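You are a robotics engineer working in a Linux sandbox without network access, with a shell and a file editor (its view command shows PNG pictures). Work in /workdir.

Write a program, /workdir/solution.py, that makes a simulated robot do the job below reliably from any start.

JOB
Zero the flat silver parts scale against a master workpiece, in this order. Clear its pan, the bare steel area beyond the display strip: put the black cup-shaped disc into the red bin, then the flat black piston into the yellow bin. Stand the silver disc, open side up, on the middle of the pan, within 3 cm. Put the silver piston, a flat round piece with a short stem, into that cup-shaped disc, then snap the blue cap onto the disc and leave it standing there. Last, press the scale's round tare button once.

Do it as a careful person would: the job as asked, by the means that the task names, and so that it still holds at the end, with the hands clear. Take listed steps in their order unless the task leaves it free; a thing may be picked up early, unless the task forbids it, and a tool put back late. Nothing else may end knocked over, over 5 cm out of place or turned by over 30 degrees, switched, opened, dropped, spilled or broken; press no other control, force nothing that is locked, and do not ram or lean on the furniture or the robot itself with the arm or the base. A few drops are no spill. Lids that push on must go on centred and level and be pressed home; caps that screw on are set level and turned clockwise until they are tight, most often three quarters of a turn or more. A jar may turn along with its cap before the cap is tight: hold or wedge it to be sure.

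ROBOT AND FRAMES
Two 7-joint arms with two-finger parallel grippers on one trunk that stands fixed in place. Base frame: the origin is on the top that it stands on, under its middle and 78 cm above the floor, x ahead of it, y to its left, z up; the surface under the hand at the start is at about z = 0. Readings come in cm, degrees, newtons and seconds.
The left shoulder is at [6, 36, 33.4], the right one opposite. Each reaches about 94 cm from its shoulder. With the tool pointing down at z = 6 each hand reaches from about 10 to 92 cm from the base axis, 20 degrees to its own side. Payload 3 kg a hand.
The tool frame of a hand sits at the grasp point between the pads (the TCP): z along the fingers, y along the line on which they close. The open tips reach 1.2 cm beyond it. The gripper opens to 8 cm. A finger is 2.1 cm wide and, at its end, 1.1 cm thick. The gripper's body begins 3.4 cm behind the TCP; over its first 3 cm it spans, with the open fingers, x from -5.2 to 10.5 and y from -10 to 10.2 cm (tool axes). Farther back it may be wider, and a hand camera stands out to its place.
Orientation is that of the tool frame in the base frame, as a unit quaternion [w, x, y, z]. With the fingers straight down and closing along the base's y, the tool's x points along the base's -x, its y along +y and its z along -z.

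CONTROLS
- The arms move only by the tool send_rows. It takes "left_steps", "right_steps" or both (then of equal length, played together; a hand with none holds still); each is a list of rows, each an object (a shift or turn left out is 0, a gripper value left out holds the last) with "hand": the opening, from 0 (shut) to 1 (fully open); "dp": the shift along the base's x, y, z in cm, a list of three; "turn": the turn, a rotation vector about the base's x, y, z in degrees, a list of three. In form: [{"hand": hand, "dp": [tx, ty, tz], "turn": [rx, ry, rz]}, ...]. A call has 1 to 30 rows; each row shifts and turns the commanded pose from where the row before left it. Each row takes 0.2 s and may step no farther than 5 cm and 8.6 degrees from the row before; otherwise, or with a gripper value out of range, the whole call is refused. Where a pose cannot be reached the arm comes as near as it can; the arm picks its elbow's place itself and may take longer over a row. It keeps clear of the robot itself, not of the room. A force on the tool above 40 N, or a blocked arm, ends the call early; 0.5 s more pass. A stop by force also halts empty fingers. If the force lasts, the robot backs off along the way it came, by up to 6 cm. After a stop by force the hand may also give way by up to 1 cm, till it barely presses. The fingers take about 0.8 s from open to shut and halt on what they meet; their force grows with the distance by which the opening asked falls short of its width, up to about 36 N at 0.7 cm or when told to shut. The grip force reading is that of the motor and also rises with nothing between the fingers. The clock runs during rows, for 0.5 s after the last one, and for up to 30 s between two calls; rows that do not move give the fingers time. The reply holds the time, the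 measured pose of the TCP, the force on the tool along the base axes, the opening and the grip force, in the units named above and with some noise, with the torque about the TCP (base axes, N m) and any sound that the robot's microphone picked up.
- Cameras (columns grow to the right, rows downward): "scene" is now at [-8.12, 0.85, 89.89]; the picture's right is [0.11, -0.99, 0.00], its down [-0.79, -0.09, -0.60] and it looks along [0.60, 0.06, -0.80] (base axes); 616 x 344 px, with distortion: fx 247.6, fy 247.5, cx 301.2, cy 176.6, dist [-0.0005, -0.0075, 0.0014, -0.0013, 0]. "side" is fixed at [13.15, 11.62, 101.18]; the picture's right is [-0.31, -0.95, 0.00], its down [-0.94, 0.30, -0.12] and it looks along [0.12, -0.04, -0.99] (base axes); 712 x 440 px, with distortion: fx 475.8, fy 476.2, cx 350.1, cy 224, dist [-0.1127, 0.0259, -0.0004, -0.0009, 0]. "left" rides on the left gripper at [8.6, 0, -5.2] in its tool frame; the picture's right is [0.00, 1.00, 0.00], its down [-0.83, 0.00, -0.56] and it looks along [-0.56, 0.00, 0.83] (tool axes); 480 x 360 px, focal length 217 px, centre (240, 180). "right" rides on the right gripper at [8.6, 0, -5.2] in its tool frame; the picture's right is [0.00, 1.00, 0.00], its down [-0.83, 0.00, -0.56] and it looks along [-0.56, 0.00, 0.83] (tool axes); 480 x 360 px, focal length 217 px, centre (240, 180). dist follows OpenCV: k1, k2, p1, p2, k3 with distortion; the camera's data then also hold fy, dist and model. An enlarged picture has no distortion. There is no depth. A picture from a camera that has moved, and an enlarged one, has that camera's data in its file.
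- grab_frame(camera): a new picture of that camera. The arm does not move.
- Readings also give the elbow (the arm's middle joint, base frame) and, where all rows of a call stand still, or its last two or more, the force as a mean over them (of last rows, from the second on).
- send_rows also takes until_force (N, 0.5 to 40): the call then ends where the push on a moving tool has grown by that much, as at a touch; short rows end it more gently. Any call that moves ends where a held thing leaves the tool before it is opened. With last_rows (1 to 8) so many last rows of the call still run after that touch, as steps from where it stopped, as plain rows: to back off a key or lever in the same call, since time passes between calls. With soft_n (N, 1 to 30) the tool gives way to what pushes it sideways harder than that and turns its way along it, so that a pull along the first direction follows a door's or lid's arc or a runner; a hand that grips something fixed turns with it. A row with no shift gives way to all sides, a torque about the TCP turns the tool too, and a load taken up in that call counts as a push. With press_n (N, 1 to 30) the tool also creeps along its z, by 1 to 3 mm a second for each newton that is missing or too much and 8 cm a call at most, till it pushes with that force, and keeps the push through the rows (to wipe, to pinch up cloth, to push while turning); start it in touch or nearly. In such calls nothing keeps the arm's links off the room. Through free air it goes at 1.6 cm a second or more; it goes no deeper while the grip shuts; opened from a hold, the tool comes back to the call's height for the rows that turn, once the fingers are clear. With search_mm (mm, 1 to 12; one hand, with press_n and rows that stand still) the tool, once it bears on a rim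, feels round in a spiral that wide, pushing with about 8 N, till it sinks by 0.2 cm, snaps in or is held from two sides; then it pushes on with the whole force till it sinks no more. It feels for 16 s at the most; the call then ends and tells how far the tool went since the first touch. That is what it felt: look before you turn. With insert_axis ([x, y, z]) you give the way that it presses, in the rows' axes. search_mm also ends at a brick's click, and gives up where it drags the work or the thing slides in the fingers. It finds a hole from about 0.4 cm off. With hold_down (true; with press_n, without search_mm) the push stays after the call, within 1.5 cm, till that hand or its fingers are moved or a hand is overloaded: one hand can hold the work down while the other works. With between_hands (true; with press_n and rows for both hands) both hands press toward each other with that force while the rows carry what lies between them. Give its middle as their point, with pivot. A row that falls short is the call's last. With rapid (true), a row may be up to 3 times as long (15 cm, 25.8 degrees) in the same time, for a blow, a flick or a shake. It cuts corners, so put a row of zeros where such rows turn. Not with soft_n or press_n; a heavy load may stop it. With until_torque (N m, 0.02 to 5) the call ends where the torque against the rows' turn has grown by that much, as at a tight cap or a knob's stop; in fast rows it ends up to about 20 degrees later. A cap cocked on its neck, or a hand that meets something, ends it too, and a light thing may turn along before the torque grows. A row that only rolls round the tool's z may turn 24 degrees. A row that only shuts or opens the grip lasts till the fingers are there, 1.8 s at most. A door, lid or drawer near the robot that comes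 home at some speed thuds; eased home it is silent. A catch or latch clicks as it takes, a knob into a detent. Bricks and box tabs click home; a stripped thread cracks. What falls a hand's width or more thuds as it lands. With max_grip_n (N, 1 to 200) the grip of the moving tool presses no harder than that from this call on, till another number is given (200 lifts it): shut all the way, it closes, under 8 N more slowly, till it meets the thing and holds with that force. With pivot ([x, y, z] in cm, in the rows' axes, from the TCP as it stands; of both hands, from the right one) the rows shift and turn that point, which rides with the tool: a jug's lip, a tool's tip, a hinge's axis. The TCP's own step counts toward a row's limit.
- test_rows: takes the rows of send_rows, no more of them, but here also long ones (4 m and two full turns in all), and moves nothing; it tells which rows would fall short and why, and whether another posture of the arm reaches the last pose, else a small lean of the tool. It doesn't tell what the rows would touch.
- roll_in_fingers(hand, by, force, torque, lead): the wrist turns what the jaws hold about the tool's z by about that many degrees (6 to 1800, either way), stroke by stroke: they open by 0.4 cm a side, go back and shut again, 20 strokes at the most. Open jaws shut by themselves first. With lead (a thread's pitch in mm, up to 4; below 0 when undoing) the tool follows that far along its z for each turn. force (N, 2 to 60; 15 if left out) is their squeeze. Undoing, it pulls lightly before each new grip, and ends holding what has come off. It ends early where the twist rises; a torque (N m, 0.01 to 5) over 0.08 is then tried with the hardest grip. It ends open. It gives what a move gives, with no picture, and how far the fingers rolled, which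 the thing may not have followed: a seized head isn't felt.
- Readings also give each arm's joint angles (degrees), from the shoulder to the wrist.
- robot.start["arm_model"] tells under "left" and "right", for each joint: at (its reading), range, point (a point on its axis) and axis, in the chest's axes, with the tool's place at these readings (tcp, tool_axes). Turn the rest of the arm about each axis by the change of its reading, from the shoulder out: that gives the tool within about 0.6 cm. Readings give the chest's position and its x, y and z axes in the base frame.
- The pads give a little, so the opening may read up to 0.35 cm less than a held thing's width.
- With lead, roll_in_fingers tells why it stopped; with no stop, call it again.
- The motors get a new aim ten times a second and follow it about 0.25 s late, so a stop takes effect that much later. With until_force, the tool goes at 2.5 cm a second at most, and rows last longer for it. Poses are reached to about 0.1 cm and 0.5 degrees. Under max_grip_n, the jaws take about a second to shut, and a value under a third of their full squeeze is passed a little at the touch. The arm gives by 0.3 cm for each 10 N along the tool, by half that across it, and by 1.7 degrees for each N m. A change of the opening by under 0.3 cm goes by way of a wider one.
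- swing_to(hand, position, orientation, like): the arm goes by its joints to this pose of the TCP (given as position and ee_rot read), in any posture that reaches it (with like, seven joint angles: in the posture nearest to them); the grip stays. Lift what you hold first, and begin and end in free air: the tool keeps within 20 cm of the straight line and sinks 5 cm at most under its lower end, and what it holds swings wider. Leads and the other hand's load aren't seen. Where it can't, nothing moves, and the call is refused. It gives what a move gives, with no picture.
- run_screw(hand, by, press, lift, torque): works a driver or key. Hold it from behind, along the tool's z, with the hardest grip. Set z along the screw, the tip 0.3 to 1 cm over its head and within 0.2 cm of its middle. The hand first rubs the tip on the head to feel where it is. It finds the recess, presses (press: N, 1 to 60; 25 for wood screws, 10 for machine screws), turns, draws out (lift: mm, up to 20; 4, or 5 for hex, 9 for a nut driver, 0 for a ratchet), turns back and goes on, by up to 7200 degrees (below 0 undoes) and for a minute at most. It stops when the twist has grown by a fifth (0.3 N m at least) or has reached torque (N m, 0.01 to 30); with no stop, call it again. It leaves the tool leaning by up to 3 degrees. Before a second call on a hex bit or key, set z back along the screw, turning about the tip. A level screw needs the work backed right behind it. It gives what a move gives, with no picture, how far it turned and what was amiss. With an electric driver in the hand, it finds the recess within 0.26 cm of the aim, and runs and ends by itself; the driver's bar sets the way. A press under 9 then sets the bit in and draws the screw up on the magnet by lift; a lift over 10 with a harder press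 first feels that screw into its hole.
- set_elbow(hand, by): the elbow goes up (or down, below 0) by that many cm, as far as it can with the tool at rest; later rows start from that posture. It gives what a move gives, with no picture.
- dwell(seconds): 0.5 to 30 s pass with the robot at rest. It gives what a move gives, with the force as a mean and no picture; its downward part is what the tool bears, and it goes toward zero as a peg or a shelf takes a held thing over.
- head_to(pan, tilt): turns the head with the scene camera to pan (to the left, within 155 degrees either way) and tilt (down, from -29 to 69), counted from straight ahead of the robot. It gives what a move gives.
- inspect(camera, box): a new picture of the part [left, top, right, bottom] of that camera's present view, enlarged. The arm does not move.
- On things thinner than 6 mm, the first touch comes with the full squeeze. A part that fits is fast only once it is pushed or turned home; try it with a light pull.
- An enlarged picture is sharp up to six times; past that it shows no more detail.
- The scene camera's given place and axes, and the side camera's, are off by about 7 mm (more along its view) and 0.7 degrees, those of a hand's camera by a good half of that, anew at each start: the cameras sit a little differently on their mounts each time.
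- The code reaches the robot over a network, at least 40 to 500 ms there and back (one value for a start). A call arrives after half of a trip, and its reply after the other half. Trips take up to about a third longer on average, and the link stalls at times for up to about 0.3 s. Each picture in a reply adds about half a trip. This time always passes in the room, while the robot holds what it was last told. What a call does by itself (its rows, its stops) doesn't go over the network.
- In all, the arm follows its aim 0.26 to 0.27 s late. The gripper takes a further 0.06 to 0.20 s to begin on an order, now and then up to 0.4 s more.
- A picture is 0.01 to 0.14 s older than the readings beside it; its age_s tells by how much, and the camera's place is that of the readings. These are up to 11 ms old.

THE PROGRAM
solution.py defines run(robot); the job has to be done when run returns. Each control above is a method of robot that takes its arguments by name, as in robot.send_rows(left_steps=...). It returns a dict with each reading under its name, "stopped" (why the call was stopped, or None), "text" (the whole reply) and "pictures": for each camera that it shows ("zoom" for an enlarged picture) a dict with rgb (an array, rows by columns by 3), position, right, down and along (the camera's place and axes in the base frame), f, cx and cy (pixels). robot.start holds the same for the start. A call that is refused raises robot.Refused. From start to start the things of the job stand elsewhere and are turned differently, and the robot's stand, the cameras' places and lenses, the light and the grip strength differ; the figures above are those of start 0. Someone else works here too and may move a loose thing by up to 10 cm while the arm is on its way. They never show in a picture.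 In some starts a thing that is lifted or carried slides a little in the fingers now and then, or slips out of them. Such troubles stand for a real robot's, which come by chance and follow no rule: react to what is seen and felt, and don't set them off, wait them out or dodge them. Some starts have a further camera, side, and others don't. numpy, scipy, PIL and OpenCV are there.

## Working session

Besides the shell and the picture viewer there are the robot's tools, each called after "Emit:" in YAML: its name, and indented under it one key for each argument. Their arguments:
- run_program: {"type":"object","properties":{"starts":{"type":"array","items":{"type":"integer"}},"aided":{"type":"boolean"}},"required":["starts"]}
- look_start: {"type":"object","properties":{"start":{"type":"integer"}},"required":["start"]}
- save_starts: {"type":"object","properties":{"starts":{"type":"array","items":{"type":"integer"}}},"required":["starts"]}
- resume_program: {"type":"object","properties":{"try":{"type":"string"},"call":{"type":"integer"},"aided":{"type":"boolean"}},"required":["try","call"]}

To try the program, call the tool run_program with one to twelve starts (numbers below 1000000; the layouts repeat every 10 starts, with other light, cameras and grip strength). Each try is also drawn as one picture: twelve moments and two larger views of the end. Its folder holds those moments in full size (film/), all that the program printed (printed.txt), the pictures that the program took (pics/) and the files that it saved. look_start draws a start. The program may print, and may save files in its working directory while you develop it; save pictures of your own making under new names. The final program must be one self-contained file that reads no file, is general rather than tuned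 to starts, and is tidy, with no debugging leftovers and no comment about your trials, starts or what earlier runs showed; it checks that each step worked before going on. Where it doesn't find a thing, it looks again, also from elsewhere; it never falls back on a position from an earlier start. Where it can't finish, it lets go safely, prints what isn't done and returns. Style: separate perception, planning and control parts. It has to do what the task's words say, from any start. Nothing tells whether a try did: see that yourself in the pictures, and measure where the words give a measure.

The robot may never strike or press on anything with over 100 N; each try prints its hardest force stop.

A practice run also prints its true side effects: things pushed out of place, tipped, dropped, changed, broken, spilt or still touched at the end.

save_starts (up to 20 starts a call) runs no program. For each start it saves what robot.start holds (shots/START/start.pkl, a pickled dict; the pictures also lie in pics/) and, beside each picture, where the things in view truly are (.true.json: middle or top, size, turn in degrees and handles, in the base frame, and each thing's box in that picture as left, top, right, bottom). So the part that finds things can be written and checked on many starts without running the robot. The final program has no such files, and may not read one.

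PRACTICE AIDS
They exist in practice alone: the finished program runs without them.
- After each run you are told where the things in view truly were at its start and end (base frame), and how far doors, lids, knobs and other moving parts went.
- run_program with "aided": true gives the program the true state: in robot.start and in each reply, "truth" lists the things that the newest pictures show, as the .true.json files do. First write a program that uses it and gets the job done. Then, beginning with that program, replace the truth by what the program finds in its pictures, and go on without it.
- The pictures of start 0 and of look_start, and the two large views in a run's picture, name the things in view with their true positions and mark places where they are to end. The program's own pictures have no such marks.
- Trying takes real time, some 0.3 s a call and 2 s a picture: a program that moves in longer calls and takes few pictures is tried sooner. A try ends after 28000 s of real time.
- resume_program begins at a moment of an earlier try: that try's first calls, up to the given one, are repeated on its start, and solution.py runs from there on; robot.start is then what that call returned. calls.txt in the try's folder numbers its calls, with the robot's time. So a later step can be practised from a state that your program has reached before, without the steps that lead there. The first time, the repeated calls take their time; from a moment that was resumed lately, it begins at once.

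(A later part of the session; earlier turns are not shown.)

```bash
cd /workdir && cat src/d_ctrl.py
```

```text
# ======================================================================================
# Control
# ======================================================================================

class Setback(Exception):
    """A step did not go as planned; it may be tried again."""


class Arm:
    """One arm with its fingers and its camera."""

    def __init__(self, robot, side, readings):
        self.robot, self.side, self.readings = robot, side, readings
        self.mount = None       # the camera's mount error, once it has been measured
        self.load = None
        self.sounds = []

    def reading(self, name):
        return self.readings[f"{self.side}_{name}"]

    @property
    def point(self):
        return np.array(self.reading("position"), float)

    @property
    def opening(self):
        return max(self.reading("grip_width"), 0.0)

    @property
    def axes(self):
        """The tool's axes, from the joint angles, which are read more finely than its quaternion."""
        model, turn = self.robot.start["arm_model"][self.side], Rotation.identity()
        for axis, at, now in zip(model["axis"], model["at"], self.reading("joint angles")):
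            turn = turn * Rotation.from_rotvec(np.multiply(axis, now - at) / np.linalg.norm(axis), degrees=True)
        return np.transpose(self.readings["chest axes"]) @ turn.as_matrix() @ np.transpose(model["tool_axes"])

    @property
    def pose(self):
        axes, middle = self.axes, bearing(self.side, self.point) - 45 * OUTWARD[self.side]
        yaw = np.degrees(np.arctan2(-axes[0, 1], axes[1, 1]))
        return Pose(self.point, middle + (yaw - middle + 180) % 360 - 180, np.degrees(np.arctan2(-axes[2, 0], -axes[2, 2])))

    def send(self, rows, **options):
        """Play rows; gives why they were stopped, or None."""
        for first in range(0, len(rows), 30):
            reply = self.robot.send_rows(**{f"{self.side}_steps": rows[first:first + 30]}, **options)
            self.readings.update(reply)
            self.sounds += [line for line in reply["text"].splitlines() if line.startswith("heard")]
            if reply["stopped"]:
                return reply["stopped"]
        return None

    def rows_through(self, poses):
        rows, point, axes = [], self.point, self.axes
        for pose in poses:
            shift, turn = pose.point - point, Rotation.from_matrix(pose.axes @ axes.T).as_rotvec(degrees=True)
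            count = int(max(np.linalg.norm(shift) / 4.5, np.linalg.norm(turn) / 8)) + 1
            rows += [{"dp": (shift / count).tolist(), "turn": (turn / count).tolist()}] * count
            point, axes = pose.point, pose.axes
        return rows

    def follow(self, poses):
        stopped = self.send(self.rows_through(poses) + [{}, {}])
        self.check_load()
        if stopped or np.linalg.norm(self.point - poses[-1].point) > 0.6:
            raise Setback(f"the {self.side} arm did not arrive ({stopped or 'out of reach'})")

    def move(self, pose):
        self.follow(sweep(self.pose, pose))

    def feel(self, shift, force, step=0.1):
        """Move slowly until something pushes back; tells whether something did."""
        count = int(np.linalg.norm(shift) / step) + 1
        stopped = self.send([{"dp": (np.asarray(shift) / count).tolist()}] * count, until_force=force)
        self.check_load()
        return bool(stopped)

    def line_up(self, point):
        """Come down onto a point in short strokes. The error left by one stroke is taken out on the way
        up for the next, so that the joints' play always acts in the same way."""
        for _ in range(6):
            stroke = [{"dp": (point + 0.6 * UP - self.point).tolist()}, {}] + [{"dp": [0, 0, -0.1]}] * 6
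            stopped = self.send(stroke)
            self.check_load()
            LOG("stroke", (self.point - point).round(3))
            if stopped or flat_distance(self.point, point) < 0.025:
                return

    def grip(self, width):
        self.send([{"hand": float(np.clip(width / 8, 0, 1))}, {}], max_grip_n=GRIP_FORCE)

    def check_load(self):
        if self.load and (self.opening < 0.5 * SHAPES[self.load.name].grip_width or "left the" in self.readings["text"]):
            name, self.load = self.load.name, None
            raise Setback(f"the {name} slipped out of the fingers")

    def held(self):
        """The foot and the axis of the load, in the base frame."""
        return self.point + self.axes @ self.load.foot, self.axes @ self.load.axis

    def view(self, picture, with_load=True):
        margin = 0.35 if self.mount is None else 0.05
        hidden = [box_points(np.subtract(lower, margin), np.add(upper, margin), 9) for lower, upper in finger_boxes(self.opening)]
        if self.load and with_load:
            hidden.append(self.load.foot + 1.08 * (self.load.points() - self.load.foot))
        return View(picture, np.zeros(6) if self.mount is None else self.mount,
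                    [self.point + points @ self.axes.T for points in hidden])

    def picture(self):
        return self.view(self.robot.grab_frame(camera=self.side)["pictures"][self.side])

    def enlarged(self, box):
        return self.view(self.robot.inspect(camera=self.side, box=[int(round(v)) for v in box])["pictures"]["zoom"])

    def close_up(self, points):
        """An enlarged picture that holds the points."""
        lens = self.robot.start["pictures"][self.side]
        size = np.array(lens["rgb"].shape[1::-1])
        axes = dict(zip(("right", "down", "along"), np.array(CAMERA_AXES) @ self.axes.T))
        pixels = self.view({**lens, **axes, "position": self.point + self.axes @ CAMERA_PLACE}).project(points)
        half = size / 2 * np.clip((np.ptp(pixels, axis=0) / size).max(), 1 / 6, 1)
        middle = np.clip((pixels.min(0) + pixels.max(0)) / 2, half, size - half)
        return self.enlarged([*(middle - half), *(middle + half)])

    def survey(self, in_detail):
        """The camera's whole view and, in detail, its four quarters enlarged."""
        whole = self.picture()
        height, width = whole.rgb.shape[:2]
        return [whole] + [self.enlarged([x * width, y * height, (x + 0.55) * width, (y + 0.55) * height])
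                          for x in (0, 0.45) for y in (0, 0.35) if in_detail]


GRIP_FORCE = 25
TRAVEL_HEIGHT = 8.0     # an empty hand keeps its fingertips above the bins
PARKED = {side: Pose(np.array([34.0, 57.0 * sign, 42.0]), 20.0 * sign) for side, sign in OUTWARD.items()}
VANTAGES = ((31, 0, 28), (53, 4, 36), (38, 20, 30), (38, -18, 30), (24, 0, 26), (40, 4, 38), (60, -6, 38))
ATTEMPTS = 6


def surroundings(name, foot, margin):
    shape = SHAPES[name]
    return foot + tube_points(shape.radius + margin, 0, shape.height)


class Job:
    def __init__(self, robot):
        readings = dict(robot.start)
        self.arms = {side: Arm(robot, side, readings) for side in SHOULDERS}
        self.arm = self.arms["right"]
        self.world = World()
        self.tare_clicked = False

    # ---- moving about ----

    def travel(self, goal, lowest=TRAVEL_HEIGHT):
        arm = self.arm
        route = plan_route(arm.side, Obstacles(self.world), tool_points(arm.opening, arm.load), arm.pose, goal, lowest)
        if route is None:
            raise Setback("there is no free way for the hand")
        arm.follow([pose for k, pose in enumerate(route) if pose.point[2] < 24 or k % 2] + [goal])

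    def park(self):
        self.travel(PARKED[self.arm.side], lowest=26)

    def use(self, side):
        if side != self.arm.side:
            self.park()
            self.arm = self.arms[side]

    def side_costs(self):
        return {side: 3.0 * (side != self.arm.side) for side in SHOULDERS}

    # ---- looking ----

    def survey_from(self, x, y, z, in_detail):
        """Look down from a place above the table; gives the views and the middle of what they show."""
        options = [(0.1 * abs(pitch + 15) + 0.02 * abs(yaw) + 0.2 * abs(dx) + 0.2 * abs(dy), Pose(np.array([x + dx, y + dy, z]), yaw, pitch))
                   for dx in (0, 6, 12) for dy in (0, -8, 8) for yaw in (0, -30, 30) for pitch in (-15, -25, 0)]
        _, pose = best_stance(self.arm.side, Obstacles(self.world), tool_points(8), options, approach=(0,))
        if pose is None:
            return None, None
        self.travel(pose, lowest=20)
        return self.arm.survey(in_detail), pose.point[:2]

    def sight(self, name, foot, view=None, slack=1.2):
        """Where the part stands, if a close picture shows it upright near this place."""
        shape = SHAPES[name]
        view = view or self.arm.close_up(surroundings(name, foot, slack))
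        rough = self.arm.mount is None
        seen = fit_round(view, shape, foot, slack=slack, depth=1.5 if rough else 0.3)
        LOG("sight", name, foot.round(2), "->", seen.foot.round(2), round(seen.score, 2))
        if seen.score < shape.least_score or abs(seen.foot[2] - foot[2]) > (2.5 if rough else 0.8):
            return None
        return settled(view, shape, seen, foot[2])

    def spot(self, name, views, centre):
        """Pick the part out of a survey and confirm it in a close picture."""
        shape = SHAPES[name]
        for foot in self.world.candidates(views, name, centre):
            view = self.arm.close_up(surroundings(name, foot, 1.2))
            foot = self.sight(name, foot, view)
            if foot is not None and (foot[2] > 0 or face_colour(view, shape, Sighting(foot, UP, 1)) == shape.colour):
                self.world.parts[name] = np.r_[foot[:2], self.world.floor(foot)]
                return True
        return False

    def search(self, names=(), near=None):
        """Survey from one place after another until the fixtures and the named parts are found."""
        world = self.world
        for name in names:
            world.parts.pop(name, None)
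        nearby = () if near is None else ((near[0], near[1], 24), (near[0] + 8, near[1] - 6, 30))
        for vantage in nearby + VANTAGES:
            views, centre = self.survey_from(*vantage, in_detail=not set(names) <= set(world.parts))
            if views is None:
                continue
            world.note_fixtures(views, centre)
            if world.scale:
                for name in names:
                    if name not in world.parts:
                        self.spot(name, views, centre)
            LOG("survey", vantage, world.scale, world.pallet, world.bins, {k: v.round(1).tolist() for k, v in world.parts.items()})
            missing = [name for name in names if name not in world.parts] + world.missing()
            if not missing:
                return
        raise Setback(f"cannot find the {', '.join(missing)}")

    def watch_fixtures(self):
        """Check in passing that the bins and the scale stand where they stood; tells whether one had to be sought."""
        world, view = self.world, self.arm.picture()
        gone = [world.bins.pop(colour) for colour in world.follow_bins(view)]
        if world.follow_scale(view):
            gone, world.scale = gone + [world.scale], None
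        if gone:
            LOG("gone", gone)
            self.search(near=(gone[0].x, gone[0].y))
        return bool(gone)

    def look_from_above(self, point, distance=HOVER + 2):
        pose = plan_look(self.arm.side, self.world, point, self.arm.pose.yaw, self.arm.opening, distance)
        if pose is None:
            raise Setback("there is no free place to look from")
        self.travel(pose)

    def locate(self, name, near):
        """Find a part again: first where it should be, then wherever it is."""
        foot = self.world.parts.get(name)
        if foot is not None:
            self.look_from_above(foot + SHAPES[name].height * UP)
            foot = self.sight(name, foot, slack=1.5)
        if foot is None:
            self.search([name], near)
        else:
            self.world.parts[name] = foot

    def calibrate(self, name):
        """Measure the mount error of the arm's camera by looking at one part from several sides."""
        arm, shape, foot = self.arm, SHAPES[name], self.world.parts[name]
        arm.grip(6)
        middle, looks = bearing(arm.side, foot) - 20 * OUTWARD[arm.side], []
        for turn, distance, aside in ((0, 17, 0), (-85, 10, 2), (-85, 5, 0), (0, 9, -3), (85, 10, -2), (85, 5, 0), (0, 5, 0)):
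            aim = foot + shape.height * UP + turned(middle + turn) @ [abs(aside), aside, 0]
            pose = plan_look(arm.side, self.world, aim, middle + turn, arm.opening, distance)
            if pose is None:
                continue
            self.travel(pose)
            view = arm.close_up(surroundings(name, foot, 1.0))
            seen = fit_round(view, shape, foot, slack=1.5, depth=1.5)
            if seen.score < shape.least_score:
                self.search([name], near=foot)
                raise Setback(f"the {name} was not where it had been seen")
            looks.append((view.picture, (seen.foot + shape.face[1] * UP - view.origin) @ view.axes))
        if len(looks) < 5:
            raise Setback("there is too little room to check the camera")
        mount, misfits = fit_mount(looks, foot[2] + shape.face[1])
        LOG("calibrated", arm.side, mount[:3].round(2), np.degrees(mount[3:]).round(2), (10 * misfits).round(2))
        if np.sort(misfits)[-2] > 0.07:
            raise Setback("the looks for checking the camera do not agree")
        arm.mount = mount

    # ---- handling ----

    def take(self, name, spots, tilt=0):
        """Grasp a part in a way that suits the spots where it is to go."""
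        world = self.world
        for _ in range(ATTEMPTS):
            if name not in world.parts:
                self.search([name], near=self.arm.point)
            side, grasp = plan_grasp(world, name, spots(), tilt, self.side_costs())
            LOG("plan", name, side, grasp)
            if side is None:
                self.search([name], near=world.parts[name])
                raise Setback(f"there is no room to grasp the {name}")
            self.use(side)
            if self.arm.mount is None:
                self.calibrate(name)
            self.arm.grip(open_width(name))
            self.travel(grasp.backed(HOVER))
            if self.watch_fixtures():
                continue
            expected, foot = world.parts[name], self.sight(name, world.parts[name])
            if foot is None:
                self.search([name], near=expected)
                continue
            world.parts[name], grasp = foot, grasp.shifted(foot - expected)
            if Obstacles(world, world.parts_at(foot)).gaps(grasp, tool_points(open_width(name))).min() > -0.15:
                return self.close_on(name, grasp)
        raise Setback(f"could not get at the {name}")

    def close_on(self, name, grasp):
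        arm, shape, expected = self.arm, SHAPES[name], self.world.parts[name]
        arm.move(grasp.backed(shape.height + FINGER_TIP + 0.6 - shape.grip_height))
        foot = self.sight(name, expected, slack=0.5)
        try:
            if foot is None:
                raise Setback(f"the {name} was no longer under the fingers")
            grasp = grasp.shifted(foot - expected)
            if arm.feel(grasp.point - arm.point, 4, step=0.25) and arm.point[2] > grasp.point[2] + 0.2:
                raise Setback(f"the fingers met something above the {name}")
            arm.grip(0)
            LOG("gripped", name, arm.opening, (arm.point - grasp.point).round(2))
            if abs(arm.opening - shape.grip_width + 0.1) > 0.35:
                arm.grip(open_width(name))
                raise Setback(f"the fingers did not get hold of the {name}")
        except Setback:
            arm.move(grasp.backed(HOVER))
            raise
        arm.load = Load(name, (foot - arm.point) @ arm.axes * [1, 0, 1], UP @ arm.axes)
        del self.world.parts[name]

    def measure_load(self, picture=None):
        """See how the part sits in the fingers. One picture tells its height less well than the grasp did,
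        so height and lean are taken from the picture only where the part has clearly slid."""
        arm, name = self.arm, self.arm.load.name
        foot, axis = arm.held()
        view = arm.view(picture or arm.close_up(surroundings(name, foot, 0.8)).picture, with_load=False)
        kept = fit_round(view, SHAPES[name], foot, axis, slack=0.5)
        free = fit_round(view, SHAPES[name], foot, axis, slack=1.0, depth=0.8, tilts=[arm.axes[:, 1]])
        seen = free if free.score > kept.score + 0.1 else kept
        DUMP("load", name, view.picture, arm.mount, arm.point, arm.axes, arm.opening, foot, axis)  # LOG
        LOG("load", name, "kept", ((kept.foot - foot) @ arm.axes).round(3), round(kept.score, 2), "free", ((free.foot - foot) @ arm.axes).round(3), round(free.tilt, 1), round(free.score, 2), "SLID" * (seen is free))
        if seen.score < SHAPES[name].least_score:
            raise Setback(f"cannot see how the {name} sits in the fingers")
        arm.load = Load(name, (seen.foot - arm.point) @ arm.axes, seen.axis @ arm.axes)

    def carry(self, spots, above, tilt=0):
        """Bring the load to a height over the best of the spots; gives the pose in which it would rest there."""
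        arm = self.arm
        _, pose = plan_release(arm.side, self.world, arm.load, spots, arm.pose.yaw, tilt)
        if pose is None:
            raise Setback(f"there is no room to put the {arm.load.name} down")
        self.travel(pose.shifted(above * UP), lowest=min(arm.point[2], pose.point[2]) + 0.7)
        return pose

    def let_go(self):
        arm = self.arm
        arm.load = None
        arm.grip(arm.opening + 1.0)
        arm.move(arm.pose.backed(3))

    def set_down(self, pose):
        """Lower the load until it rests on something, a little below the pose at most, and let go."""
        arm = self.arm
        if not arm.feel(pose.point + 0.8 * UP - arm.point, 3, step=0.3):
            arm.feel(-1.1 * UP, 3)
        LOG("set down", (arm.point - pose.point).round(2))
        name, foot = arm.load.name, arm.held()[0]
        self.world.parts[name] = np.r_[foot[:2], self.world.floor(foot)]
        self.let_go()

    def put_aside(self):
        """Stand whatever is held on the nearest free place."""
        if self.arm.load:
            self.set_down(self.carry(free_spots(self.world, self.arm.held()[0]), 1.2, tilt=20))

    def insert(self, name, depth):
        """Take a part to the silver disc, lower it into the bore by `depth` and let go."""
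        world, disc = self.world, SHAPES["silver disc"]

        def spots():
            return [(0.0, world.parts["silver disc"] + disc.height * UP)]

        self.take(name, spots)
        arm = self.arm
        pose = self.carry(spots(), 1.6)
        for nudge in FEELING_PATTERN:
            cup = world.parts["silver disc"]
            picture = arm.close_up(np.vstack([surroundings(name, arm.held()[0], 0.6), cup + tube_points(2.4, 2, 2.5)])).picture
            self.measure_load(picture)
            seen = fit_round(arm.view(picture), disc, cup, slack=0.8)
            LOG("cup", (seen.foot - cup).round(3), round(seen.score, 2))
            if seen.score < disc.least_score - 0.1:
                del world.parts["silver disc"]
                raise Setback("the silver disc is no longer in its place")
            world.parts["silver disc"] = seen.foot
            if abs(arm.load.upright_pitch - pose.pitch) > 3:
                pose = self.carry(spots(), 1.6)
                continue
            target = spots()[0][1] + np.r_[nudge, 0] + arm.point - arm.held()[0]
            arm.line_up(target + 0.35 * UP)
            arm.feel((target[2] - depth - arm.point[2]) * UP, 2.5)
            sunk = target[2] - arm.point[2]
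            LOG("peck", nudge, (arm.point - target).round(3), arm.reading("wrist_force"))
            if sunk > 0.65 * depth:
                return self.let_go()
            if sunk < -0.05:        # it met the rim early, so it hangs lower in the fingers than was thought
                arm.load = replace(arm.load, foot=arm.load.foot + sunk * UP @ arm.axes)
            arm.move(replace(pose, point=target + 1.6 * UP))
        raise Setback(f"the {name} does not go into the silver disc")

    def rest_fingers_over(self, point):
        """Bring the fingers over a point that they are to press; gives the pose in which they would touch it."""
        side, pose = plan_press(self.world, point, self.side_costs())
        if pose is None:
            raise Setback("there is no room to press")
        self.use(side)
        self.arm.grip(4)
        self.travel(pose.backed(HOVER))
        return pose

    # ---- the steps of the job ----

    def look_round(self):
        for side in ("right", "left"):
            self.arm = self.arms[side]
            self.arm.move(self.arm.pose.raised_to(32))
        self.use("right")
        self.search(["blue cap", "black disc", "black piston", "silver disc", "silver piston"])

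    def is_in_bin(self, name, colour):
        place = self.world.bins[colour]
        self.look_from_above(place.point((0, 0)), distance=15)
        self.watch_fixtures()
        place, foot = self.world.bins[colour], self.world.parts.get(name)
        area = dark_area_in_bin(self.arm.close_up(place.point((0, 0)) + tube_points(9, 0, BIN_TOP)), colour, place)
        LOG("dark area", name, area)
        if foot is not None:
            foot = self.sight(name, foot, slack=2.0)
        if foot is not None:
            self.world.parts[name] = foot
            return bool(place.covers(foot, BIN_HALF, -1.0))
        self.world.parts.pop(name, None)
        return area > 2.0

    def put_in_bin(self, name, colour):
        world = self.world

        def spots():
            return bin_spots(world.bins[colour])

        if (name not in world.parts or world.bins[colour].covers(world.parts[name], BIN_HALF)) and self.is_in_bin(name, colour):
            return
        self.take(name, spots, tilt=20)
        for _ in range(ATTEMPTS):
            planned = world.bins[colour].point((0, 0))
            pose = self.carry(spots(), BIN_TOP + 1.0, tilt=20)
            if not self.watch_fixtures() and flat_distance(planned, world.bins[colour].point((0, 0))) < 1.0:
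                self.measure_load()  # LOG
                self.set_down(pose)
                if self.is_in_bin(name, colour):
                    return
                break
        raise Setback(f"the {name} is not in the {colour} bin")

    def disc_is_on_pan(self, within):
        """Look whether the silver disc stands on the middle of the pan."""
        self.locate("silver disc", near=self.world.pan_middle())
        self.watch_fixtures()
        return flat_distance(self.world.parts["silver disc"], self.world.pan_middle()) < within

    def stand_disc(self):
        world = self.world

        def spots():
            return [(0.0, world.pan_middle())]

        self.take("silver disc", spots)
        for _ in range(ATTEMPTS):
            pose = self.carry(spots(), 1.2)
            self.measure_load()
            if not self.watch_fixtures() and abs(self.arm.load.upright_pitch - pose.pitch) < 6:
                self.set_down(self.arm.load.pose_for(world.pan_middle(), pose.yaw, pose.pitch))
                if self.disc_is_on_pan(1.5):
                    return
                break
        raise Setback("the silver disc is not on the middle of the pan")

    def keep_disc_on_pan(self):
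        if not self.disc_is_on_pan(2.2):
            self.stand_disc()

    def look_on_disc(self, name):
        """Note the part's place if it lies on the silver disc's rim."""
        rim = self.world.parts["silver disc"] + SHAPES["silver disc"].height * UP
        view = self.arm.close_up(surroundings(name, rim, 1.5))
        seen = fit_round(view, SHAPES[name], rim - 0.2 * UP, slack=1.8, depth=0.5, tilts=np.eye(3)[:2])
        LOG("on disc", name, (seen.foot - rim).round(2), round(seen.tilt, 1), round(seen.score, 2))
        if seen.score > SHAPES[name].least_score + 0.05:
            self.world.parts[name] = seen.foot
            return seen
        return None

    def piston_is_seated(self):
        self.keep_disc_on_pan()
        cup = self.world.parts["silver disc"]
        seen = fit_round(self.arm.close_up(surroundings("silver disc", cup, 0.2)), SEATED_PISTON, cup, slack=0.15)
        LOG("seated", (seen.foot - cup).round(2), round(seen.score, 2))
        return seen.score > SEATED_PISTON.least_score

    def put_piston_in(self):
        name = "silver piston"
        if name not in self.world.parts or "silver disc" not in self.world.parts:
            if self.piston_is_seated():
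                return
            self.look_on_disc(name)
        self.insert(name, 0.6)
        if not self.piston_is_seated():
            raise Setback("the silver piston does not lie in the disc")

    def cap_is_seated(self):
        """Look whether the cap lies level and centred on the disc, with its plug in the bore."""
        world = self.world
        if "silver disc" in world.parts:
            self.look_from_above(world.parts["silver disc"] + 3 * UP)
            seen = self.look_on_disc("blue cap")
            if seen:
                sunk = seen.foot[2] - world.parts["silver disc"][2] < CAP_SEAT + 0.17
                if sunk and seen.tilt < 3.5:
                    world.parts["silver disc"] = np.r_[seen.foot[:2], world.parts["silver disc"][2]]
                return sunk and seen.tilt < 3.5
        self.keep_disc_on_pan()
        return False

    def snap_cap_on(self):
        name, world = "blue cap", self.world
        untouched = {name, "silver disc"} <= set(world.parts) and world.parts[name][2] < CAP_SEAT
        if untouched or not self.cap_is_seated():
            self.insert(name, 0.32)
            if not self.cap_is_seated():
                raise Setback("the blue cap does not lie flat on the disc")
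        pose = self.rest_fingers_over(world.parts["silver disc"] + (CAP_SEAT + SHAPES[name].height) * UP)
        arm = self.arm
        arm.grip(0)
        arm.move(pose.shifted(0.6 * UP))
        arm.sounds.clear()
        for force in (16, 24, 32):
            if not arm.feel(-2.0 * UP, force):
                break
            LOG("pressed", (arm.point - pose.point).round(2), arm.reading("wrist_force"), arm.sounds)
            if "snap" in " ".join(arm.sounds):
                break
        snapped = "snap" in " ".join(arm.sounds)
        arm.move(pose.backed(3))
        arm.grip(5)
        if not self.cap_is_seated() or not snapped:
            raise Setback("the blue cap has not snapped on")

    def scale_reads_zero(self):
        display = self.world.scale.point(DISPLAY, SCALE_TOP)
        self.look_from_above(display, distance=12)
        self.watch_fixtures()
        return display_reads_zero(self.arm.close_up(display + tube_points(4, 0, 0)), self.world.scale)

    def press_tare(self):
        world, name = self.world, "tare button"
        if not self.tare_clicked:
            button = world.scale.point(TARE_BUTTON, SCALE_TOP)
            pose = self.rest_fingers_over(button + SHAPES[name].height * UP)
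            if self.arm.mount is None:
                self.calibrate("blue cap")
                self.travel(pose.backed(HOVER))
            arm, foot = self.arm, self.sight(name, button)
            if foot is None:
                world.scale = None
                raise Setback("the tare button is not where it was seen")
            pose = pose.shifted(foot - button)
            arm.grip(0)
            arm.move(pose.shifted(1.2 * UP))
            arm.move(pose.shifted(0.6 * UP))
            arm.sounds.clear()
            arm.send([{"dp": [0, 0, -0.05]}] * 26 + [{"dp": [0, 0, 0.3]}] * 2, until_force=4.5, last_rows=2)
            LOG("tare", arm.readings["stopped"], arm.sounds, (arm.point - pose.point).round(2))
            self.tare_clicked = "click" in " ".join(arm.sounds)
            arm.move(pose.backed(3))
            arm.grip(6)
        if not self.scale_reads_zero():
            raise Setback("the scale does not read zero")

    # ---- the whole job ----

    def attempt(self, step):
        """Do a step, trying again after setbacks; tells whether it was done."""
        for _ in range(ATTEMPTS):
            try:
                if step != self.look_round and self.world.missing():
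                    self.search()
                self.put_aside()
                step()
                return True
            except Setback as setback:
                print(f"Setback: {setback}.")
                LOG("SETBACK", setback, self.arm.point, self.arm.readings["clock"])
        return False

    def run(self):
        steps = (("look round", self.look_round),
                 ("put the black disc into the red bin", lambda: self.put_in_bin("black disc", "red")),
                 ("put the black piston into the yellow bin", lambda: self.put_in_bin("black piston", "yellow")),
                 ("stand the silver disc on the pan", self.stand_disc),
                 ("put the silver piston into the disc", self.put_piston_in),
                 ("snap the blue cap on", self.snap_cap_on),
                 ("press the tare button", self.press_tare))
        for done, (_, step) in enumerate(steps):
            if not self.attempt(step):
                print("Not done: " + "; ".join(text for text, _ in steps[done:]) + ".")
                break
        else:
            print("Done.")
        self.put_aside()
        self.park()


FEELING_PATTERN = [(0, 0)] * 3 + [tuple(point) for radius in (0.06, 0.12) for point in circle(radius)[::20]]


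def run(robot):
    Job(robot).run()
```

```bash
cd /workdir && cat src/b_see.py; cat build.py
```

```text
# ======================================================================================
# Perception
# ======================================================================================

class View:
    """A picture without distortion, with its camera. `mount` corrects the camera's given pose
    (shift and rotation vector in its own axes); `hidden` are point sets whose hulls block the view."""

    def __init__(self, picture, mount=np.zeros(6), hidden=()):
        self.picture = picture
        self.rgb = picture["rgb"]
        u, _, vt = np.linalg.svd(np.column_stack([picture[k] for k in ("right", "down", "along")]))
        self.origin = picture["position"] + u @ vt @ mount[:3]
        self.axes = u @ vt @ Rotation.from_rotvec(mount[3:]).as_matrix()
        self.focal = picture["f"]
        self.centre = np.array([picture["cx"], picture["cy"]]) - 0.5
        self.hidden = hidden
        self._clear = None

    def project(self, points):
        local = np.tensordot(np.asarray(points, float) - self.origin, self.axes, 1)
        return self.centre + self.focal * local[..., :2] / np.maximum(local[..., 2:], 0.1)

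    def pixels_per_cm(self, point):
        return self.focal / np.linalg.norm(point - self.origin)

    def clear(self):
        """One where the picture shows the room, zero where it shows the fingers."""
        if self._clear is None:
            self._clear = np.ones(self.rgb.shape[:2], np.float32)
            for corners in self.hidden:
                hull = cv2.convexHull(self.project(corners).round().astype(np.int32))
                cv2.fillConvexPoly(self._clear, hull, 0)
            self._clear = cv2.erode(self._clear, np.ones((5, 5)), borderValue=0)
        return self._clear

    def sample(self, image, points):
        pixels = np.atleast_2d(self.project(points)).astype(np.float32)
        values = cv2.remap(image, pixels[..., 0], pixels[..., 1], cv2.INTER_LINEAR)
        return values.reshape(np.shape(points)[:-1] + image.shape[2:])

    def sees(self, points):
        return self.sample(self.clear(), points) > 0.99


class Grid:
    """A level raster; its rows run along x and its columns along y."""

    def __init__(self, centre, half, step):
        self.step = step
        self.x, self.y = (np.arange(c - h, c + h + step / 2, step)
                          for c, h in zip(centre, np.broadcast_to(half, 2)))

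    def points(self, z=0.0):
        return np.stack(np.broadcast_arrays(self.x[:, None], self.y[None], z), -1)

    def peak(self, scores):
        i, j = np.unravel_index(np.argmax(scores), scores.shape)
        return float(scores[i, j]), self.x[i], self.y[j]


def edge_field(image, blur):
    """Per pixel, the edge's strength (saturating at one) along twice the angle of its normal."""
    smooth = cv2.GaussianBlur(np.sqrt(image.astype(np.float32) + 4), (0, 0), blur)
    across = cv2.Sobel(smooth, cv2.CV_32F, 1, 0, scale=blur / 8)
    down = cv2.Sobel(smooth, cv2.CV_32F, 0, 1, scale=blur / 8)
    aa, dd, ad = (across ** 2).sum(-1), (down ** 2).sum(-1), (across * down).sum(-1)
    strength = np.sqrt(aa + dd)
    return np.dstack([aa - dd, 2 * ad]) / (strength * (strength + 0.25) + 1e-6)[..., None]


def level_edges(views, grid, z):
    """The edge field that the views show on the level z; sharper views count for more."""
    points = grid.points(z)
    total, weight = np.zeros(points.shape[:2] + (2,), np.float32), np.zeros(points.shape[:2], np.float32)
    for view in views:
        seen = cv2.erode(view.sees(points).astype(np.float32), np.ones((5, 5))) * view.focal ** 2
        if seen.any():
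            rows, columns = (np.flatnonzero(seen.any(axis)) for axis in (1, 0))
            part = np.s_[max(rows[0] - 2, 0):rows[-1] + 3, max(columns[0] - 2, 0):columns[-1] + 3]
            shrink = view.pixels_per_cm(points[rows[len(rows) // 2], columns[len(columns) // 2]]) * grid.step
            image = cv2.GaussianBlur(view.rgb, (0, 0), shrink / 2) if shrink > 1.3 else view.rgb
            total[part] += edge_field(view.sample(image, points[part]), 0.9) * seen[part][..., None]
            weight += seen
    return total / np.maximum(weight, 1)[..., None]


def circle(radius, centre=(0, 0)):
    angle = np.linspace(0, 2 * np.pi, 120, endpoint=False)
    return np.column_stack([np.cos(angle), np.sin(angle)]) * radius + centre


def oblong(half, corner=0.0, centre=(0, 0)):
    """Evenly spaced points round a rectangle with rounded corners."""
    arc = circle(corner + 1e-3)
    knots = arc + np.sign(np.roll(arc, -1, 0) + arc) * (np.array(half) - corner)
    knots = np.vstack([knots, knots[:1]])
    length = np.r_[0, np.cumsum(np.linalg.norm(np.diff(knots, axis=0), axis=1))]
    along = np.arange(0, length[-1], 0.05)
    return np.column_stack([np.interp(along, length, knots[:, k]) for k in (0, 1)]) + centre


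def outline_match(field, grid, outlines, yaw=0.0):
    """For each cell, how well the weighted closed outlines fit the edge field when centred there."""
    reach = int(max(np.linalg.norm(line, axis=1).max() for line, _ in outlines) / grid.step) + 2
    kernel = np.zeros((2 * reach + 1, 2 * reach + 1), np.complex64)
    for line, weight in outlines:
        cells = line @ turned(yaw)[:2, :2].T / grid.step + reach
        tangent = (np.roll(cells, -1, 0) - np.roll(cells, 1, 0)) @ [1j, 1]
        np.add.at(kernel, tuple(cells.round().astype(int).T), -(tangent / abs(tangent)) ** 2 * weight / len(line))
    return correlate(field[..., 0] + 1j * field[..., 1], kernel, "same", "fft").real


def best_place(grid, yaws, scores_at):
    (score, x, y), yaw = max((grid.peak(scores_at(yaw)), yaw) for yaw in yaws)
    return Place(x, y, yaw), score


def descend(cost, start, steps, tolerance):
    start = np.asarray(start, float)
    simplex = np.vstack([start, start + np.diag(steps)])
    return minimize(cost, start, method="Nelder-Mead",
                    options=dict(initial_simplex=simplex, xatol=tolerance, fatol=np.inf, maxfev=600))


SCALE_OUTLINES = [(oblong(SCALE_HALF, SCALE_CORNER), 0.6), (oblong(DISPLAY_HALF, 0, DISPLAY), 0.25),
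                  (circle(SHAPES["tare button"].radius, TARE_BUTTON), 0.15)]


def find_scale(views, centre, reach, yaws=range(-180, 180, 4)):
    """The likeliest place of the scale within `reach` of a centre, and its score."""
    for step in (0.25, 0.1):
        grid = Grid(centre, reach + 12, step)
        field = level_edges(views, grid, SCALE_TOP)
        within = np.hypot(grid.x[:, None] - centre[0], grid.y - centre[1]) <= reach
        place, score = best_place(grid, yaws, lambda yaw: within * outline_match(field, grid, SCALE_OUTLINES, yaw))
        centre, reach, yaws = (place.x, place.y), 0.6, place.yaw + np.arange(-3, 3.5)
    return place, score


def find_pallet(views, centre, half):
    outlines = [(oblong(PALLET_HALF), 0.5)]
    outlines += [(circle(PALLET_HOLE_RADIUS, np.multiply(PALLET_HOLE, signs)), 0.125)
                 for signs in itertools.product((-1, 1), repeat=2)]
    grid = Grid(centre, half, 0.25)
    field = level_edges(views, grid, PALLET_TOP)
    return best_place(grid, range(-12, 13, 2), lambda yaw: outline_match(field, grid, outlines, yaw))


def colour_mask(rgb, colour):
    hue, saturation, value = cv2.split(cv2.cvtColor(cv2.GaussianBlur(rgb, (0, 0), 0.8), cv2.COLOR_RGB2HSV))
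    middle, spread, least = {"red": (0, 22, 70), "yellow": (48, 17, 80), "blue": (200, 25, 60)}[colour]
    off = np.abs((2.0 * hue - middle + 180) % 360 - 180)
    return ((off < spread) & (saturation > least) & (value > 22)).astype(np.float32)


def filled(mask):
    """The mask without its gaps and holes."""
    closed = cv2.morphologyEx(mask, cv2.MORPH_CLOSE, np.ones((7, 7))).astype(np.uint8)
    outlines, _ = cv2.findContours(closed, cv2.RETR_EXTERNAL, cv2.CHAIN_APPROX_SIMPLE)
    return cv2.drawContours(closed, outlines, -1, 1, cv2.FILLED).astype(np.float32)


def level_colour(view, grid, colour, levels):
    """One where the view shows the colour on all levels, minus one where it does not, else zero."""
    mask, has, lacks = filled(colour_mask(view.rgb, colour)), False, False
    for z in levels:
        seen, coloured = view.sees(grid.points(z)), view.sample(mask, grid.points(z)) > 0.5
        has, lacks = has | (seen & coloured), lacks | (seen & ~coloured)
    return np.where(lacks, -1, has).astype(np.float32)


def bin_outline(view, place):
    """Where in the picture a bin at this place would be; its low end is at its +x."""
    profile = ((-BIN_HALF[0], 0), (-BIN_HALF[0], BIN_TOP), (BIN_SLOPE_START, BIN_TOP),
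               (BIN_HALF[0], BIN_LOW_END), (BIN_HALF[0], 0))
    corners = np.array([(x, y, z) for x, z in profile for y in (-BIN_HALF[1], BIN_HALF[1])])
    pixels = view.project(corners @ turned(place.yaw).T + [place.x, place.y, 0])
    hull = cv2.convexHull(np.round(16 * np.clip(pixels, -2000, 2000)).astype(np.int32))
    return cv2.fillConvexPoly(np.zeros(view.rgb.shape[:2], np.uint8), hull, 1, cv2.LINE_8, 4) > 0


def find_bin(view, colour, centre, half):
    """The bin's place, and the share of it that the picture bears out."""
    grid = Grid(centre, half, 0.4)
    field = level_colour(view, grid, colour, (0.0, BIN_LOW_END))
    cells = Grid((0, 0), 11.2, grid.step).points()

    def scores_at(yaw):
        inside, near = (Place(0, 0, yaw).covers(cells, BIN_HALF, margin) for margin in (0, 1.5))
        return correlate(field, (2.0 * inside - near).astype(np.float32), "same", "fft")

    rough, _ = best_place(grid, np.arange(0.1, 180, 6), scores_at)
    votes = (2 * filled(colour_mask(view.rgb, colour)) - 1) * view.clear()
    fits = [descend(lambda p: -votes[bin_outline(view, Place(*p))].sum(), [rough.x, rough.y, yaw], [1, 1, 6], 0.05)
            for yaw in (rough.yaw, rough.yaw + 180)]
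    place = Place(*min(fits, key=lambda fit: fit.fun).x)
    return place, float(field[place.covers(grid.points(), BIN_HALF, -0.5)].sum() * grid.step ** 2
                        / (4 * np.prod(np.subtract(BIN_HALF, 0.5))))


def dark_area_in_bin(view, colour, place):
    """How many square cm of the bin's inside a dark thing covers."""
    grid = Grid((place.x, place.y), 9, 0.1)
    points = grid.points(BIN_FLOOR + 0.8)
    inside = place.covers(points, BIN_HALF, -0.3) & view.sees(points)
    mask = colour_mask(view.rgb, colour)
    other = view.sample(filled(mask) - mask, points) > 0.5
    value = view.sample(view.rgb.max(-1), points)
    dark = inside & other & (value < np.percentile(value[inside], 70)) if inside.any() else inside
    return float(cv2.morphologyEx(dark.astype(np.uint8), cv2.MORPH_OPEN, np.ones((4, 4))).sum() * grid.step ** 2)


def round_scores(views, shape, grid, floor):
    """For each cell, how much it looks as if the shape stood there on the level `floor`."""
    scores = 0
    for z in {mark[1] for mark in shape.marks}:
        outlines = [(circle(radius), weight) for radius, height, weight in shape.marks if height == z]
        field = level_edges(views, grid, floor + z)
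        scores = scores + cv2.dilate(outline_match(field, grid, outlines), np.ones((3, 3)))
    if shape.colour == "blue":
        blue = level_colour(views[0], grid, "blue", (floor + shape.height,))
        scores = scores + 0.3 * (cv2.blur(blue, (int(shape.radius / grid.step),) * 2) - 1)
    return scores


def peaks(grid, scores, least, apart=2.0, most=4):
    """The best few places of a score map, as (score, x, y)."""
    scores, found = scores.copy(), []
    while len(found) < most and scores.max() > least:
        found.append(grid.peak(cv2.blur(scores, (3, 3))))
        scores[np.hypot(grid.x[:, None] - found[-1][1], grid.y - found[-1][2]) < apart] = -1
    return found


@dataclass(frozen=True)
class Sighting:
    """A round thing as fitted to one picture."""
    foot: np.ndarray
    axis: np.ndarray
    score: float

    @property
    def tilt(self):
        return float(np.degrees(np.arccos(np.clip(self.axis[2], -1, 1))))


def frame_about(axis):
    """A rotation matrix whose third column is the axis."""
    return Rotation.align_vectors([axis], [UP])[0].as_matrix()


def visible_edges(view, shape, foot, frame):
    """Points of the shape's edges, with their tangents, that neither it nor the fingers hide."""
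    unit = np.column_stack([circle(1.0), np.zeros(120)])
    points = np.vstack([unit[::1 if radius > 1 else 2] * radius + z * UP for radius, z in shape.edges])
    tangents = np.cross(UP, points)
    sight = (view.origin - foot) @ frame - points
    sight /= np.linalg.norm(sight, axis=1)[:, None]
    probes = points[:, None] + np.arange(0.15, 4, 0.1)[:, None] * sight[:, None]
    radius, z = np.hypot(probes[..., 0], probes[..., 1]), probes[..., 2]
    shown = view.sees(foot + points @ frame.T)
    for inner, outer, bottom, top in shape.solids:
        shown &= ~((radius > inner + 0.04) & (radius < outer - 0.04) & (z > bottom) & (z < top - 0.04)).any(1)
    return points[shown], tangents[shown]


def edge_pixels(view, points, tangents, foot, frame):
    """Where edge points fall in the picture, and twice the angle of their normals as complex numbers."""
    pixels = view.project(foot + np.stack([points, points + 0.01 * tangents]) @ frame.T)
    normals = -((pixels[1] - pixels[0]) @ [1, 1j]) ** 2
    return pixels[0], normals / (np.abs(normals) + 1e-12)


def rough_places(view, shape, foot, frame, slack, depth):
    """The best few places within `slack` across the line of sight and `depth` along it."""
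    ray = foot + shape.face[1] * frame[:, 2] - view.origin
    scale, distance = view.focal / (ray @ view.axes[:, 2]), np.linalg.norm(ray)
    field = edge_field(view.rgb, max(0.025 * scale, 0.8)) @ np.array([1, 1j], np.complex64)
    points, tangents = visible_edges(view, shape, foot, frame)
    rows, columns = (np.arange(n) - n // 2 for n in field.shape)
    within = np.hypot(rows[:, None], columns) < slack * scale
    found, count = [], int(np.ceil(depth / distance / 0.015))
    for stretch in 0.015 * np.arange(-count, count + 1):
        pixels, normals = edge_pixels(view, points, tangents, foot + stretch * ray, frame)
        kernel = np.zeros_like(field)
        np.add.at(kernel, tuple(np.clip(pixels[:, ::-1].round(), 0, np.array(field.shape) - 1).astype(int).T), normals)
        scores = np.where(within, correlate(field, kernel, "same", "fft").real, -np.inf)
        i, j = np.unravel_index(np.argmax(scores), scores.shape)
        across = view.axes[:, :2] @ [columns[j], rows[i]] / scale
        seen = (ray + across) * ray[2] / (ray + across)[2] if depth == 0 else (ray + across) * (1 + stretch)
        found.append((scores[i, j], foot + seen - ray))
    return [place for _, place in sorted(found, key=lambda item: -item[0])[:3]]


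def fit_round(view, shape, foot, axis=UP, slack=1.0, depth=0.0, tilts=()):
    """Fit the shape's edges to a close picture, starting within `slack` of `foot`. Without `depth`
    it keeps its height. It may turn about the axes in `tilts`."""
    foot, frame = np.asarray(foot, float), frame_about(axis)
    ray = foot + shape.face[1] * frame[:, 2] - view.origin
    shifts = frame_about(ray).T * [[1], [1], [0.5 * np.linalg.norm(ray) / shape.radius]] if depth else np.eye(3)[:2]
    tilts = np.array(tilts, float).reshape(-1, 3) / shape.radius
    blurs = (0.024, 0.013)
    fields = [edge_field(view.rgb, max(blur * view.pixels_per_cm(foot), 0.8)) for blur in blurs]

    def refine(start):
        def posed(values):
            axes = Rotation.from_rotvec(values[len(shifts):] @ tilts).as_matrix() @ frame
            return start + values[:len(shifts)] @ shifts + shape.face[1] * (frame - axes)[:, 2], axes

        def misfit(values):
            pixels, normals = edge_pixels(view, points, tangents, *posed(values))
            edges = cv2.remap(field, pixels[None].astype(np.float32), None, cv2.INTER_LINEAR)[0]
            return -np.mean(edges[:, 0] * normals.real + edges[:, 1] * normals.imag)

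        best = np.zeros(len(shifts) + len(tilts))
        for blur, field in zip(blurs, fields):
            points, tangents = visible_edges(view, shape, *posed(best))
            if len(points) < 40:
                return Sighting(foot, axis, 0.0)
            best = descend(misfit, best, np.full(len(best), blur), 0.002).x
        place, axes = posed(best)
        return Sighting(place, axes[:, 2], -misfit(best))

    if len(visible_edges(view, shape, foot, frame)[0]) < 40:
        return Sighting(foot, axis, 0.0)
    return max(map(refine, rough_places(view, shape, foot, frame, slack, depth)), key=lambda seen: seen.score)


def settled(view, shape, sighting, floor):
    """The sighting's foot, slid along the line of sight until it stands on the level `floor`."""
    ray = sighting.foot + shape.face[1] * UP - view.origin
    return sighting.foot + ray * (floor - sighting.foot[2]) / ray[2]


def face_colour(view, shape, sighting):
    """Whether the upper face of a thing on the bare table looks blue, black or silver."""
    def ring(radius, z):
        return sighting.foot + np.column_stack([circle(radius), np.full(120, z)]) @ frame_about(sighting.axis).T

    face, around = ring(*shape.face), ring(shape.radius + 0.9, 0)
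    if view.sample(colour_mask(view.rgb, "blue"), face).mean() > 0.7:
        return "blue"
    grey = cv2.cvtColor(view.rgb, cv2.COLOR_RGB2GRAY)
    return "black" if np.median(view.sample(grey, face)) < 0.68 * np.median(view.sample(grey, around)) else "silver"


def fit_mount(looks, height):
    """A hand camera's mount error from looks at one still point of known height.
    Each look is the picture and the point in the camera's axes. Also gives each look's misfit."""
    def misfits(values):
        errors = []
        for picture, seen in looks:
            view = View(picture, values[:6])
            error = (np.r_[values[6:], height] - view.origin) @ view.axes - seen
            errors.append(error @ frame_about(seen) * [1, 1, 0.1])
        return np.array(errors)

    first = View(looks[0][0])
    prior = 0.01 / np.array([0.5, 0.5, 0.5, 0.008, 0.008, 0.008])
    fit = least_squares(lambda values: np.r_[misfits(values).ravel(), values[:6] * prior],
                        np.r_[np.zeros(6), (first.origin + first.axes @ looks[0][1])[:2]],
                        loss="soft_l1", f_scale=0.015, x_scale=[1, 1, 1, 0.05, 0.05, 0.05, 1, 1])
    return fit.x[:6], np.linalg.norm(misfits(fit.x), axis=1)


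def display_reads_zero(view, scale):
    """Whether the display shows two signs of which the first is a ring: '0 g'."""
    grid = Grid(DISPLAY, np.subtract(DISPLAY_HALF, 0.2), 0.025)
    points = grid.points(SCALE_TOP)[::-1, ::-1] @ turned(scale.yaw).T + [scale.x, scale.y, 0]
    grey = view.sample(cv2.cvtColor(view.rgb, cv2.COLOR_RGB2GRAY), points)
    shade = cv2.morphologyEx(cv2.GaussianBlur(grey, (0, 0), 1), cv2.MORPH_BLACKHAT, np.ones((21, 21)))
    _, ink = cv2.threshold(shade, 0, 255, cv2.THRESH_OTSU)
    contours, links = cv2.findContours(ink, cv2.RETR_CCOMP, cv2.CHAIN_APPROX_SIMPLE)
    boxes = [cv2.boundingRect(contour) for contour in contours]
    signs = sorted((box[0], k) for k, box in enumerate(boxes) if links[0, k, 3] < 0 and box[3] * grid.step > 0.8)
    if len(signs) != 2:
        return False
    first = signs[0][1]
    return any(links[0, k, 3] == first and box[3] > 0.55 * boxes[first][3] for k, box in enumerate(boxes))


class World:
    """What has been seen so far."""

    def __init__(self):
        self.scale = None
        self.pallet = None
        self.bins = {}          # colour: Place
        self.parts = {}         # name: foot

    def floor(self, points):
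        """The height of what a thing would stand on there."""
        height = SCALE_TOP * self.scale.covers(points, SCALE_HALF)
        for place in self.bins.values():
            height = height + BIN_FLOOR * place.covers(points, BIN_HALF)
        return height

    def pan_middle(self):
        return self.scale.point(PAN_MIDDLE, SCALE_TOP)

    def parts_at(self, point):
        """The parts that stand on, under or over a point."""
        return [name for name, foot in self.parts.items() if flat_distance(foot, point) < SHAPES[name].radius]

    def missing(self):
        known = {"scale": self.scale, "conveyor": self.pallet,
                 "red bin": self.bins.get("red"), "yellow bin": self.bins.get("yellow")}
        return [name for name, place in known.items() if place is None]

    def note_fixtures(self, views, centre):
        """Take the scale, the pallet and the bins from a survey, as far as it shows them well."""
        scale, score = find_scale(views, centre, 26)
        if score > (0.55 if self.scale else 0.45):
            self.scale = scale
        if not self.pallet:
            pallet, score = find_pallet(views, (centre[0] + 10, centre[1]), (26, 34))
            LOG("pallet", pallet, round(score, 2))
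            self.pallet = pallet if score > 0.36 else None
        for colour in ("red", "yellow"):
            place, share = find_bin(views[0], colour, centre, (30, 50))
            if share > (0.95 if colour in self.bins else 0.8):
                self.bins[colour] = place

    def follow_bins(self, view):
        """Keep up with the bins in a passing view. Gives the colours of those that have left their place."""
        gone = []
        for colour, old in self.bins.items():
            grid = Grid((old.x, old.y), 9, 0.4)
            there = level_colour(view, grid, colour, (0.0, BIN_LOW_END))[old.covers(grid.points(), BIN_HALF, -1.2)]
            if np.mean(there != 0) > 0.15:
                place, share = find_bin(view, colour, (old.x, old.y), 21)
                LOG("follow", colour, place, round(share, 2), np.mean(there < 0).round(2))
                if share > 0.9:
                    self.bins[colour] = place
                elif np.mean(there < 0) > 0.2:
                    gone.append(colour)
        return gone

    def follow_scale(self, view):
        """Keep up with the scale in a passing view; tells whether it seems to have left its place."""
        old = self.scale
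        there, score_there = find_scale([view], (old.x, old.y), 0.6, [old.yaw])
        _, score = find_scale([view], (old.x, old.y), 12, old.yaw + np.arange(-24, 25, 4))
        LOG("scale", there, round(score_there, 2), _, round(score, 2))
        if score_there > 0.5:
            self.scale = there
        return score > max(score_there + 0.06, 0.3)

    def candidates(self, views, name, centre):
        """Places where a survey seems to show the part, the likeliest first."""
        shape, grid = SHAPES[name], Grid(centre, (25, 33), 0.1)
        pan, found = Grid((self.scale.x, self.scale.y), 12, 0.1), []
        for area, floor in ((grid, 0.0), (pan, SCALE_TOP)):
            if floor and shape.colour == "silver" and not {"black disc", "black piston"} <= set(self.parts):
                continue
            points = area.points()
            scores = round_scores(views, shape, area, floor)
            scores[self.scale.covers(points, SCALE_HALF) != bool(floor)] = -1
            others = {**self.parts, "tare button": self.scale.point(TARE_BUTTON)}
            for other, foot in others.items():
                if other != name:
                    scores[np.linalg.norm((points - foot)[..., :2], axis=-1) < SHAPES[other].radius + 0.6] = -1
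            bonus = 0.15 * (shape.colour == "black" and floor > 0)
            found += [(score + bonus, np.array([x, y, floor])) for score, x, y in peaks(area, scores, 0.36)]
        return [foot for _, foot in sorted(found, key=lambda item: -item[0])[:3]]


import re,sys
s=''.join(open('/workdir/src/'+f).read() for f in ('a_head.py','b_see.py','c_plan.py','d_ctrl.py'))
if 'final' in sys.argv:
    s=re.sub(r'^ *LOG\(.*\n','',s,flags=re.M); s=re.sub(r'^.*# LOG\n\n?','',s,flags=re.M)
else:
    s+='''

def LOG(*a):
    with open("log.txt","a") as f: f.write(" ".join(str(x) for x in a).replace("np.float64","")+"\\n")
def DUMP(*a):
    import pickle
    with open("dump.pkl","ab") as f: pickle.dump(a,f)
'''
    if 'extra' in sys.argv: s+=open('/workdir/src/z_extra.py').read()
open('/workdir/solution.py','w').write(s)
```

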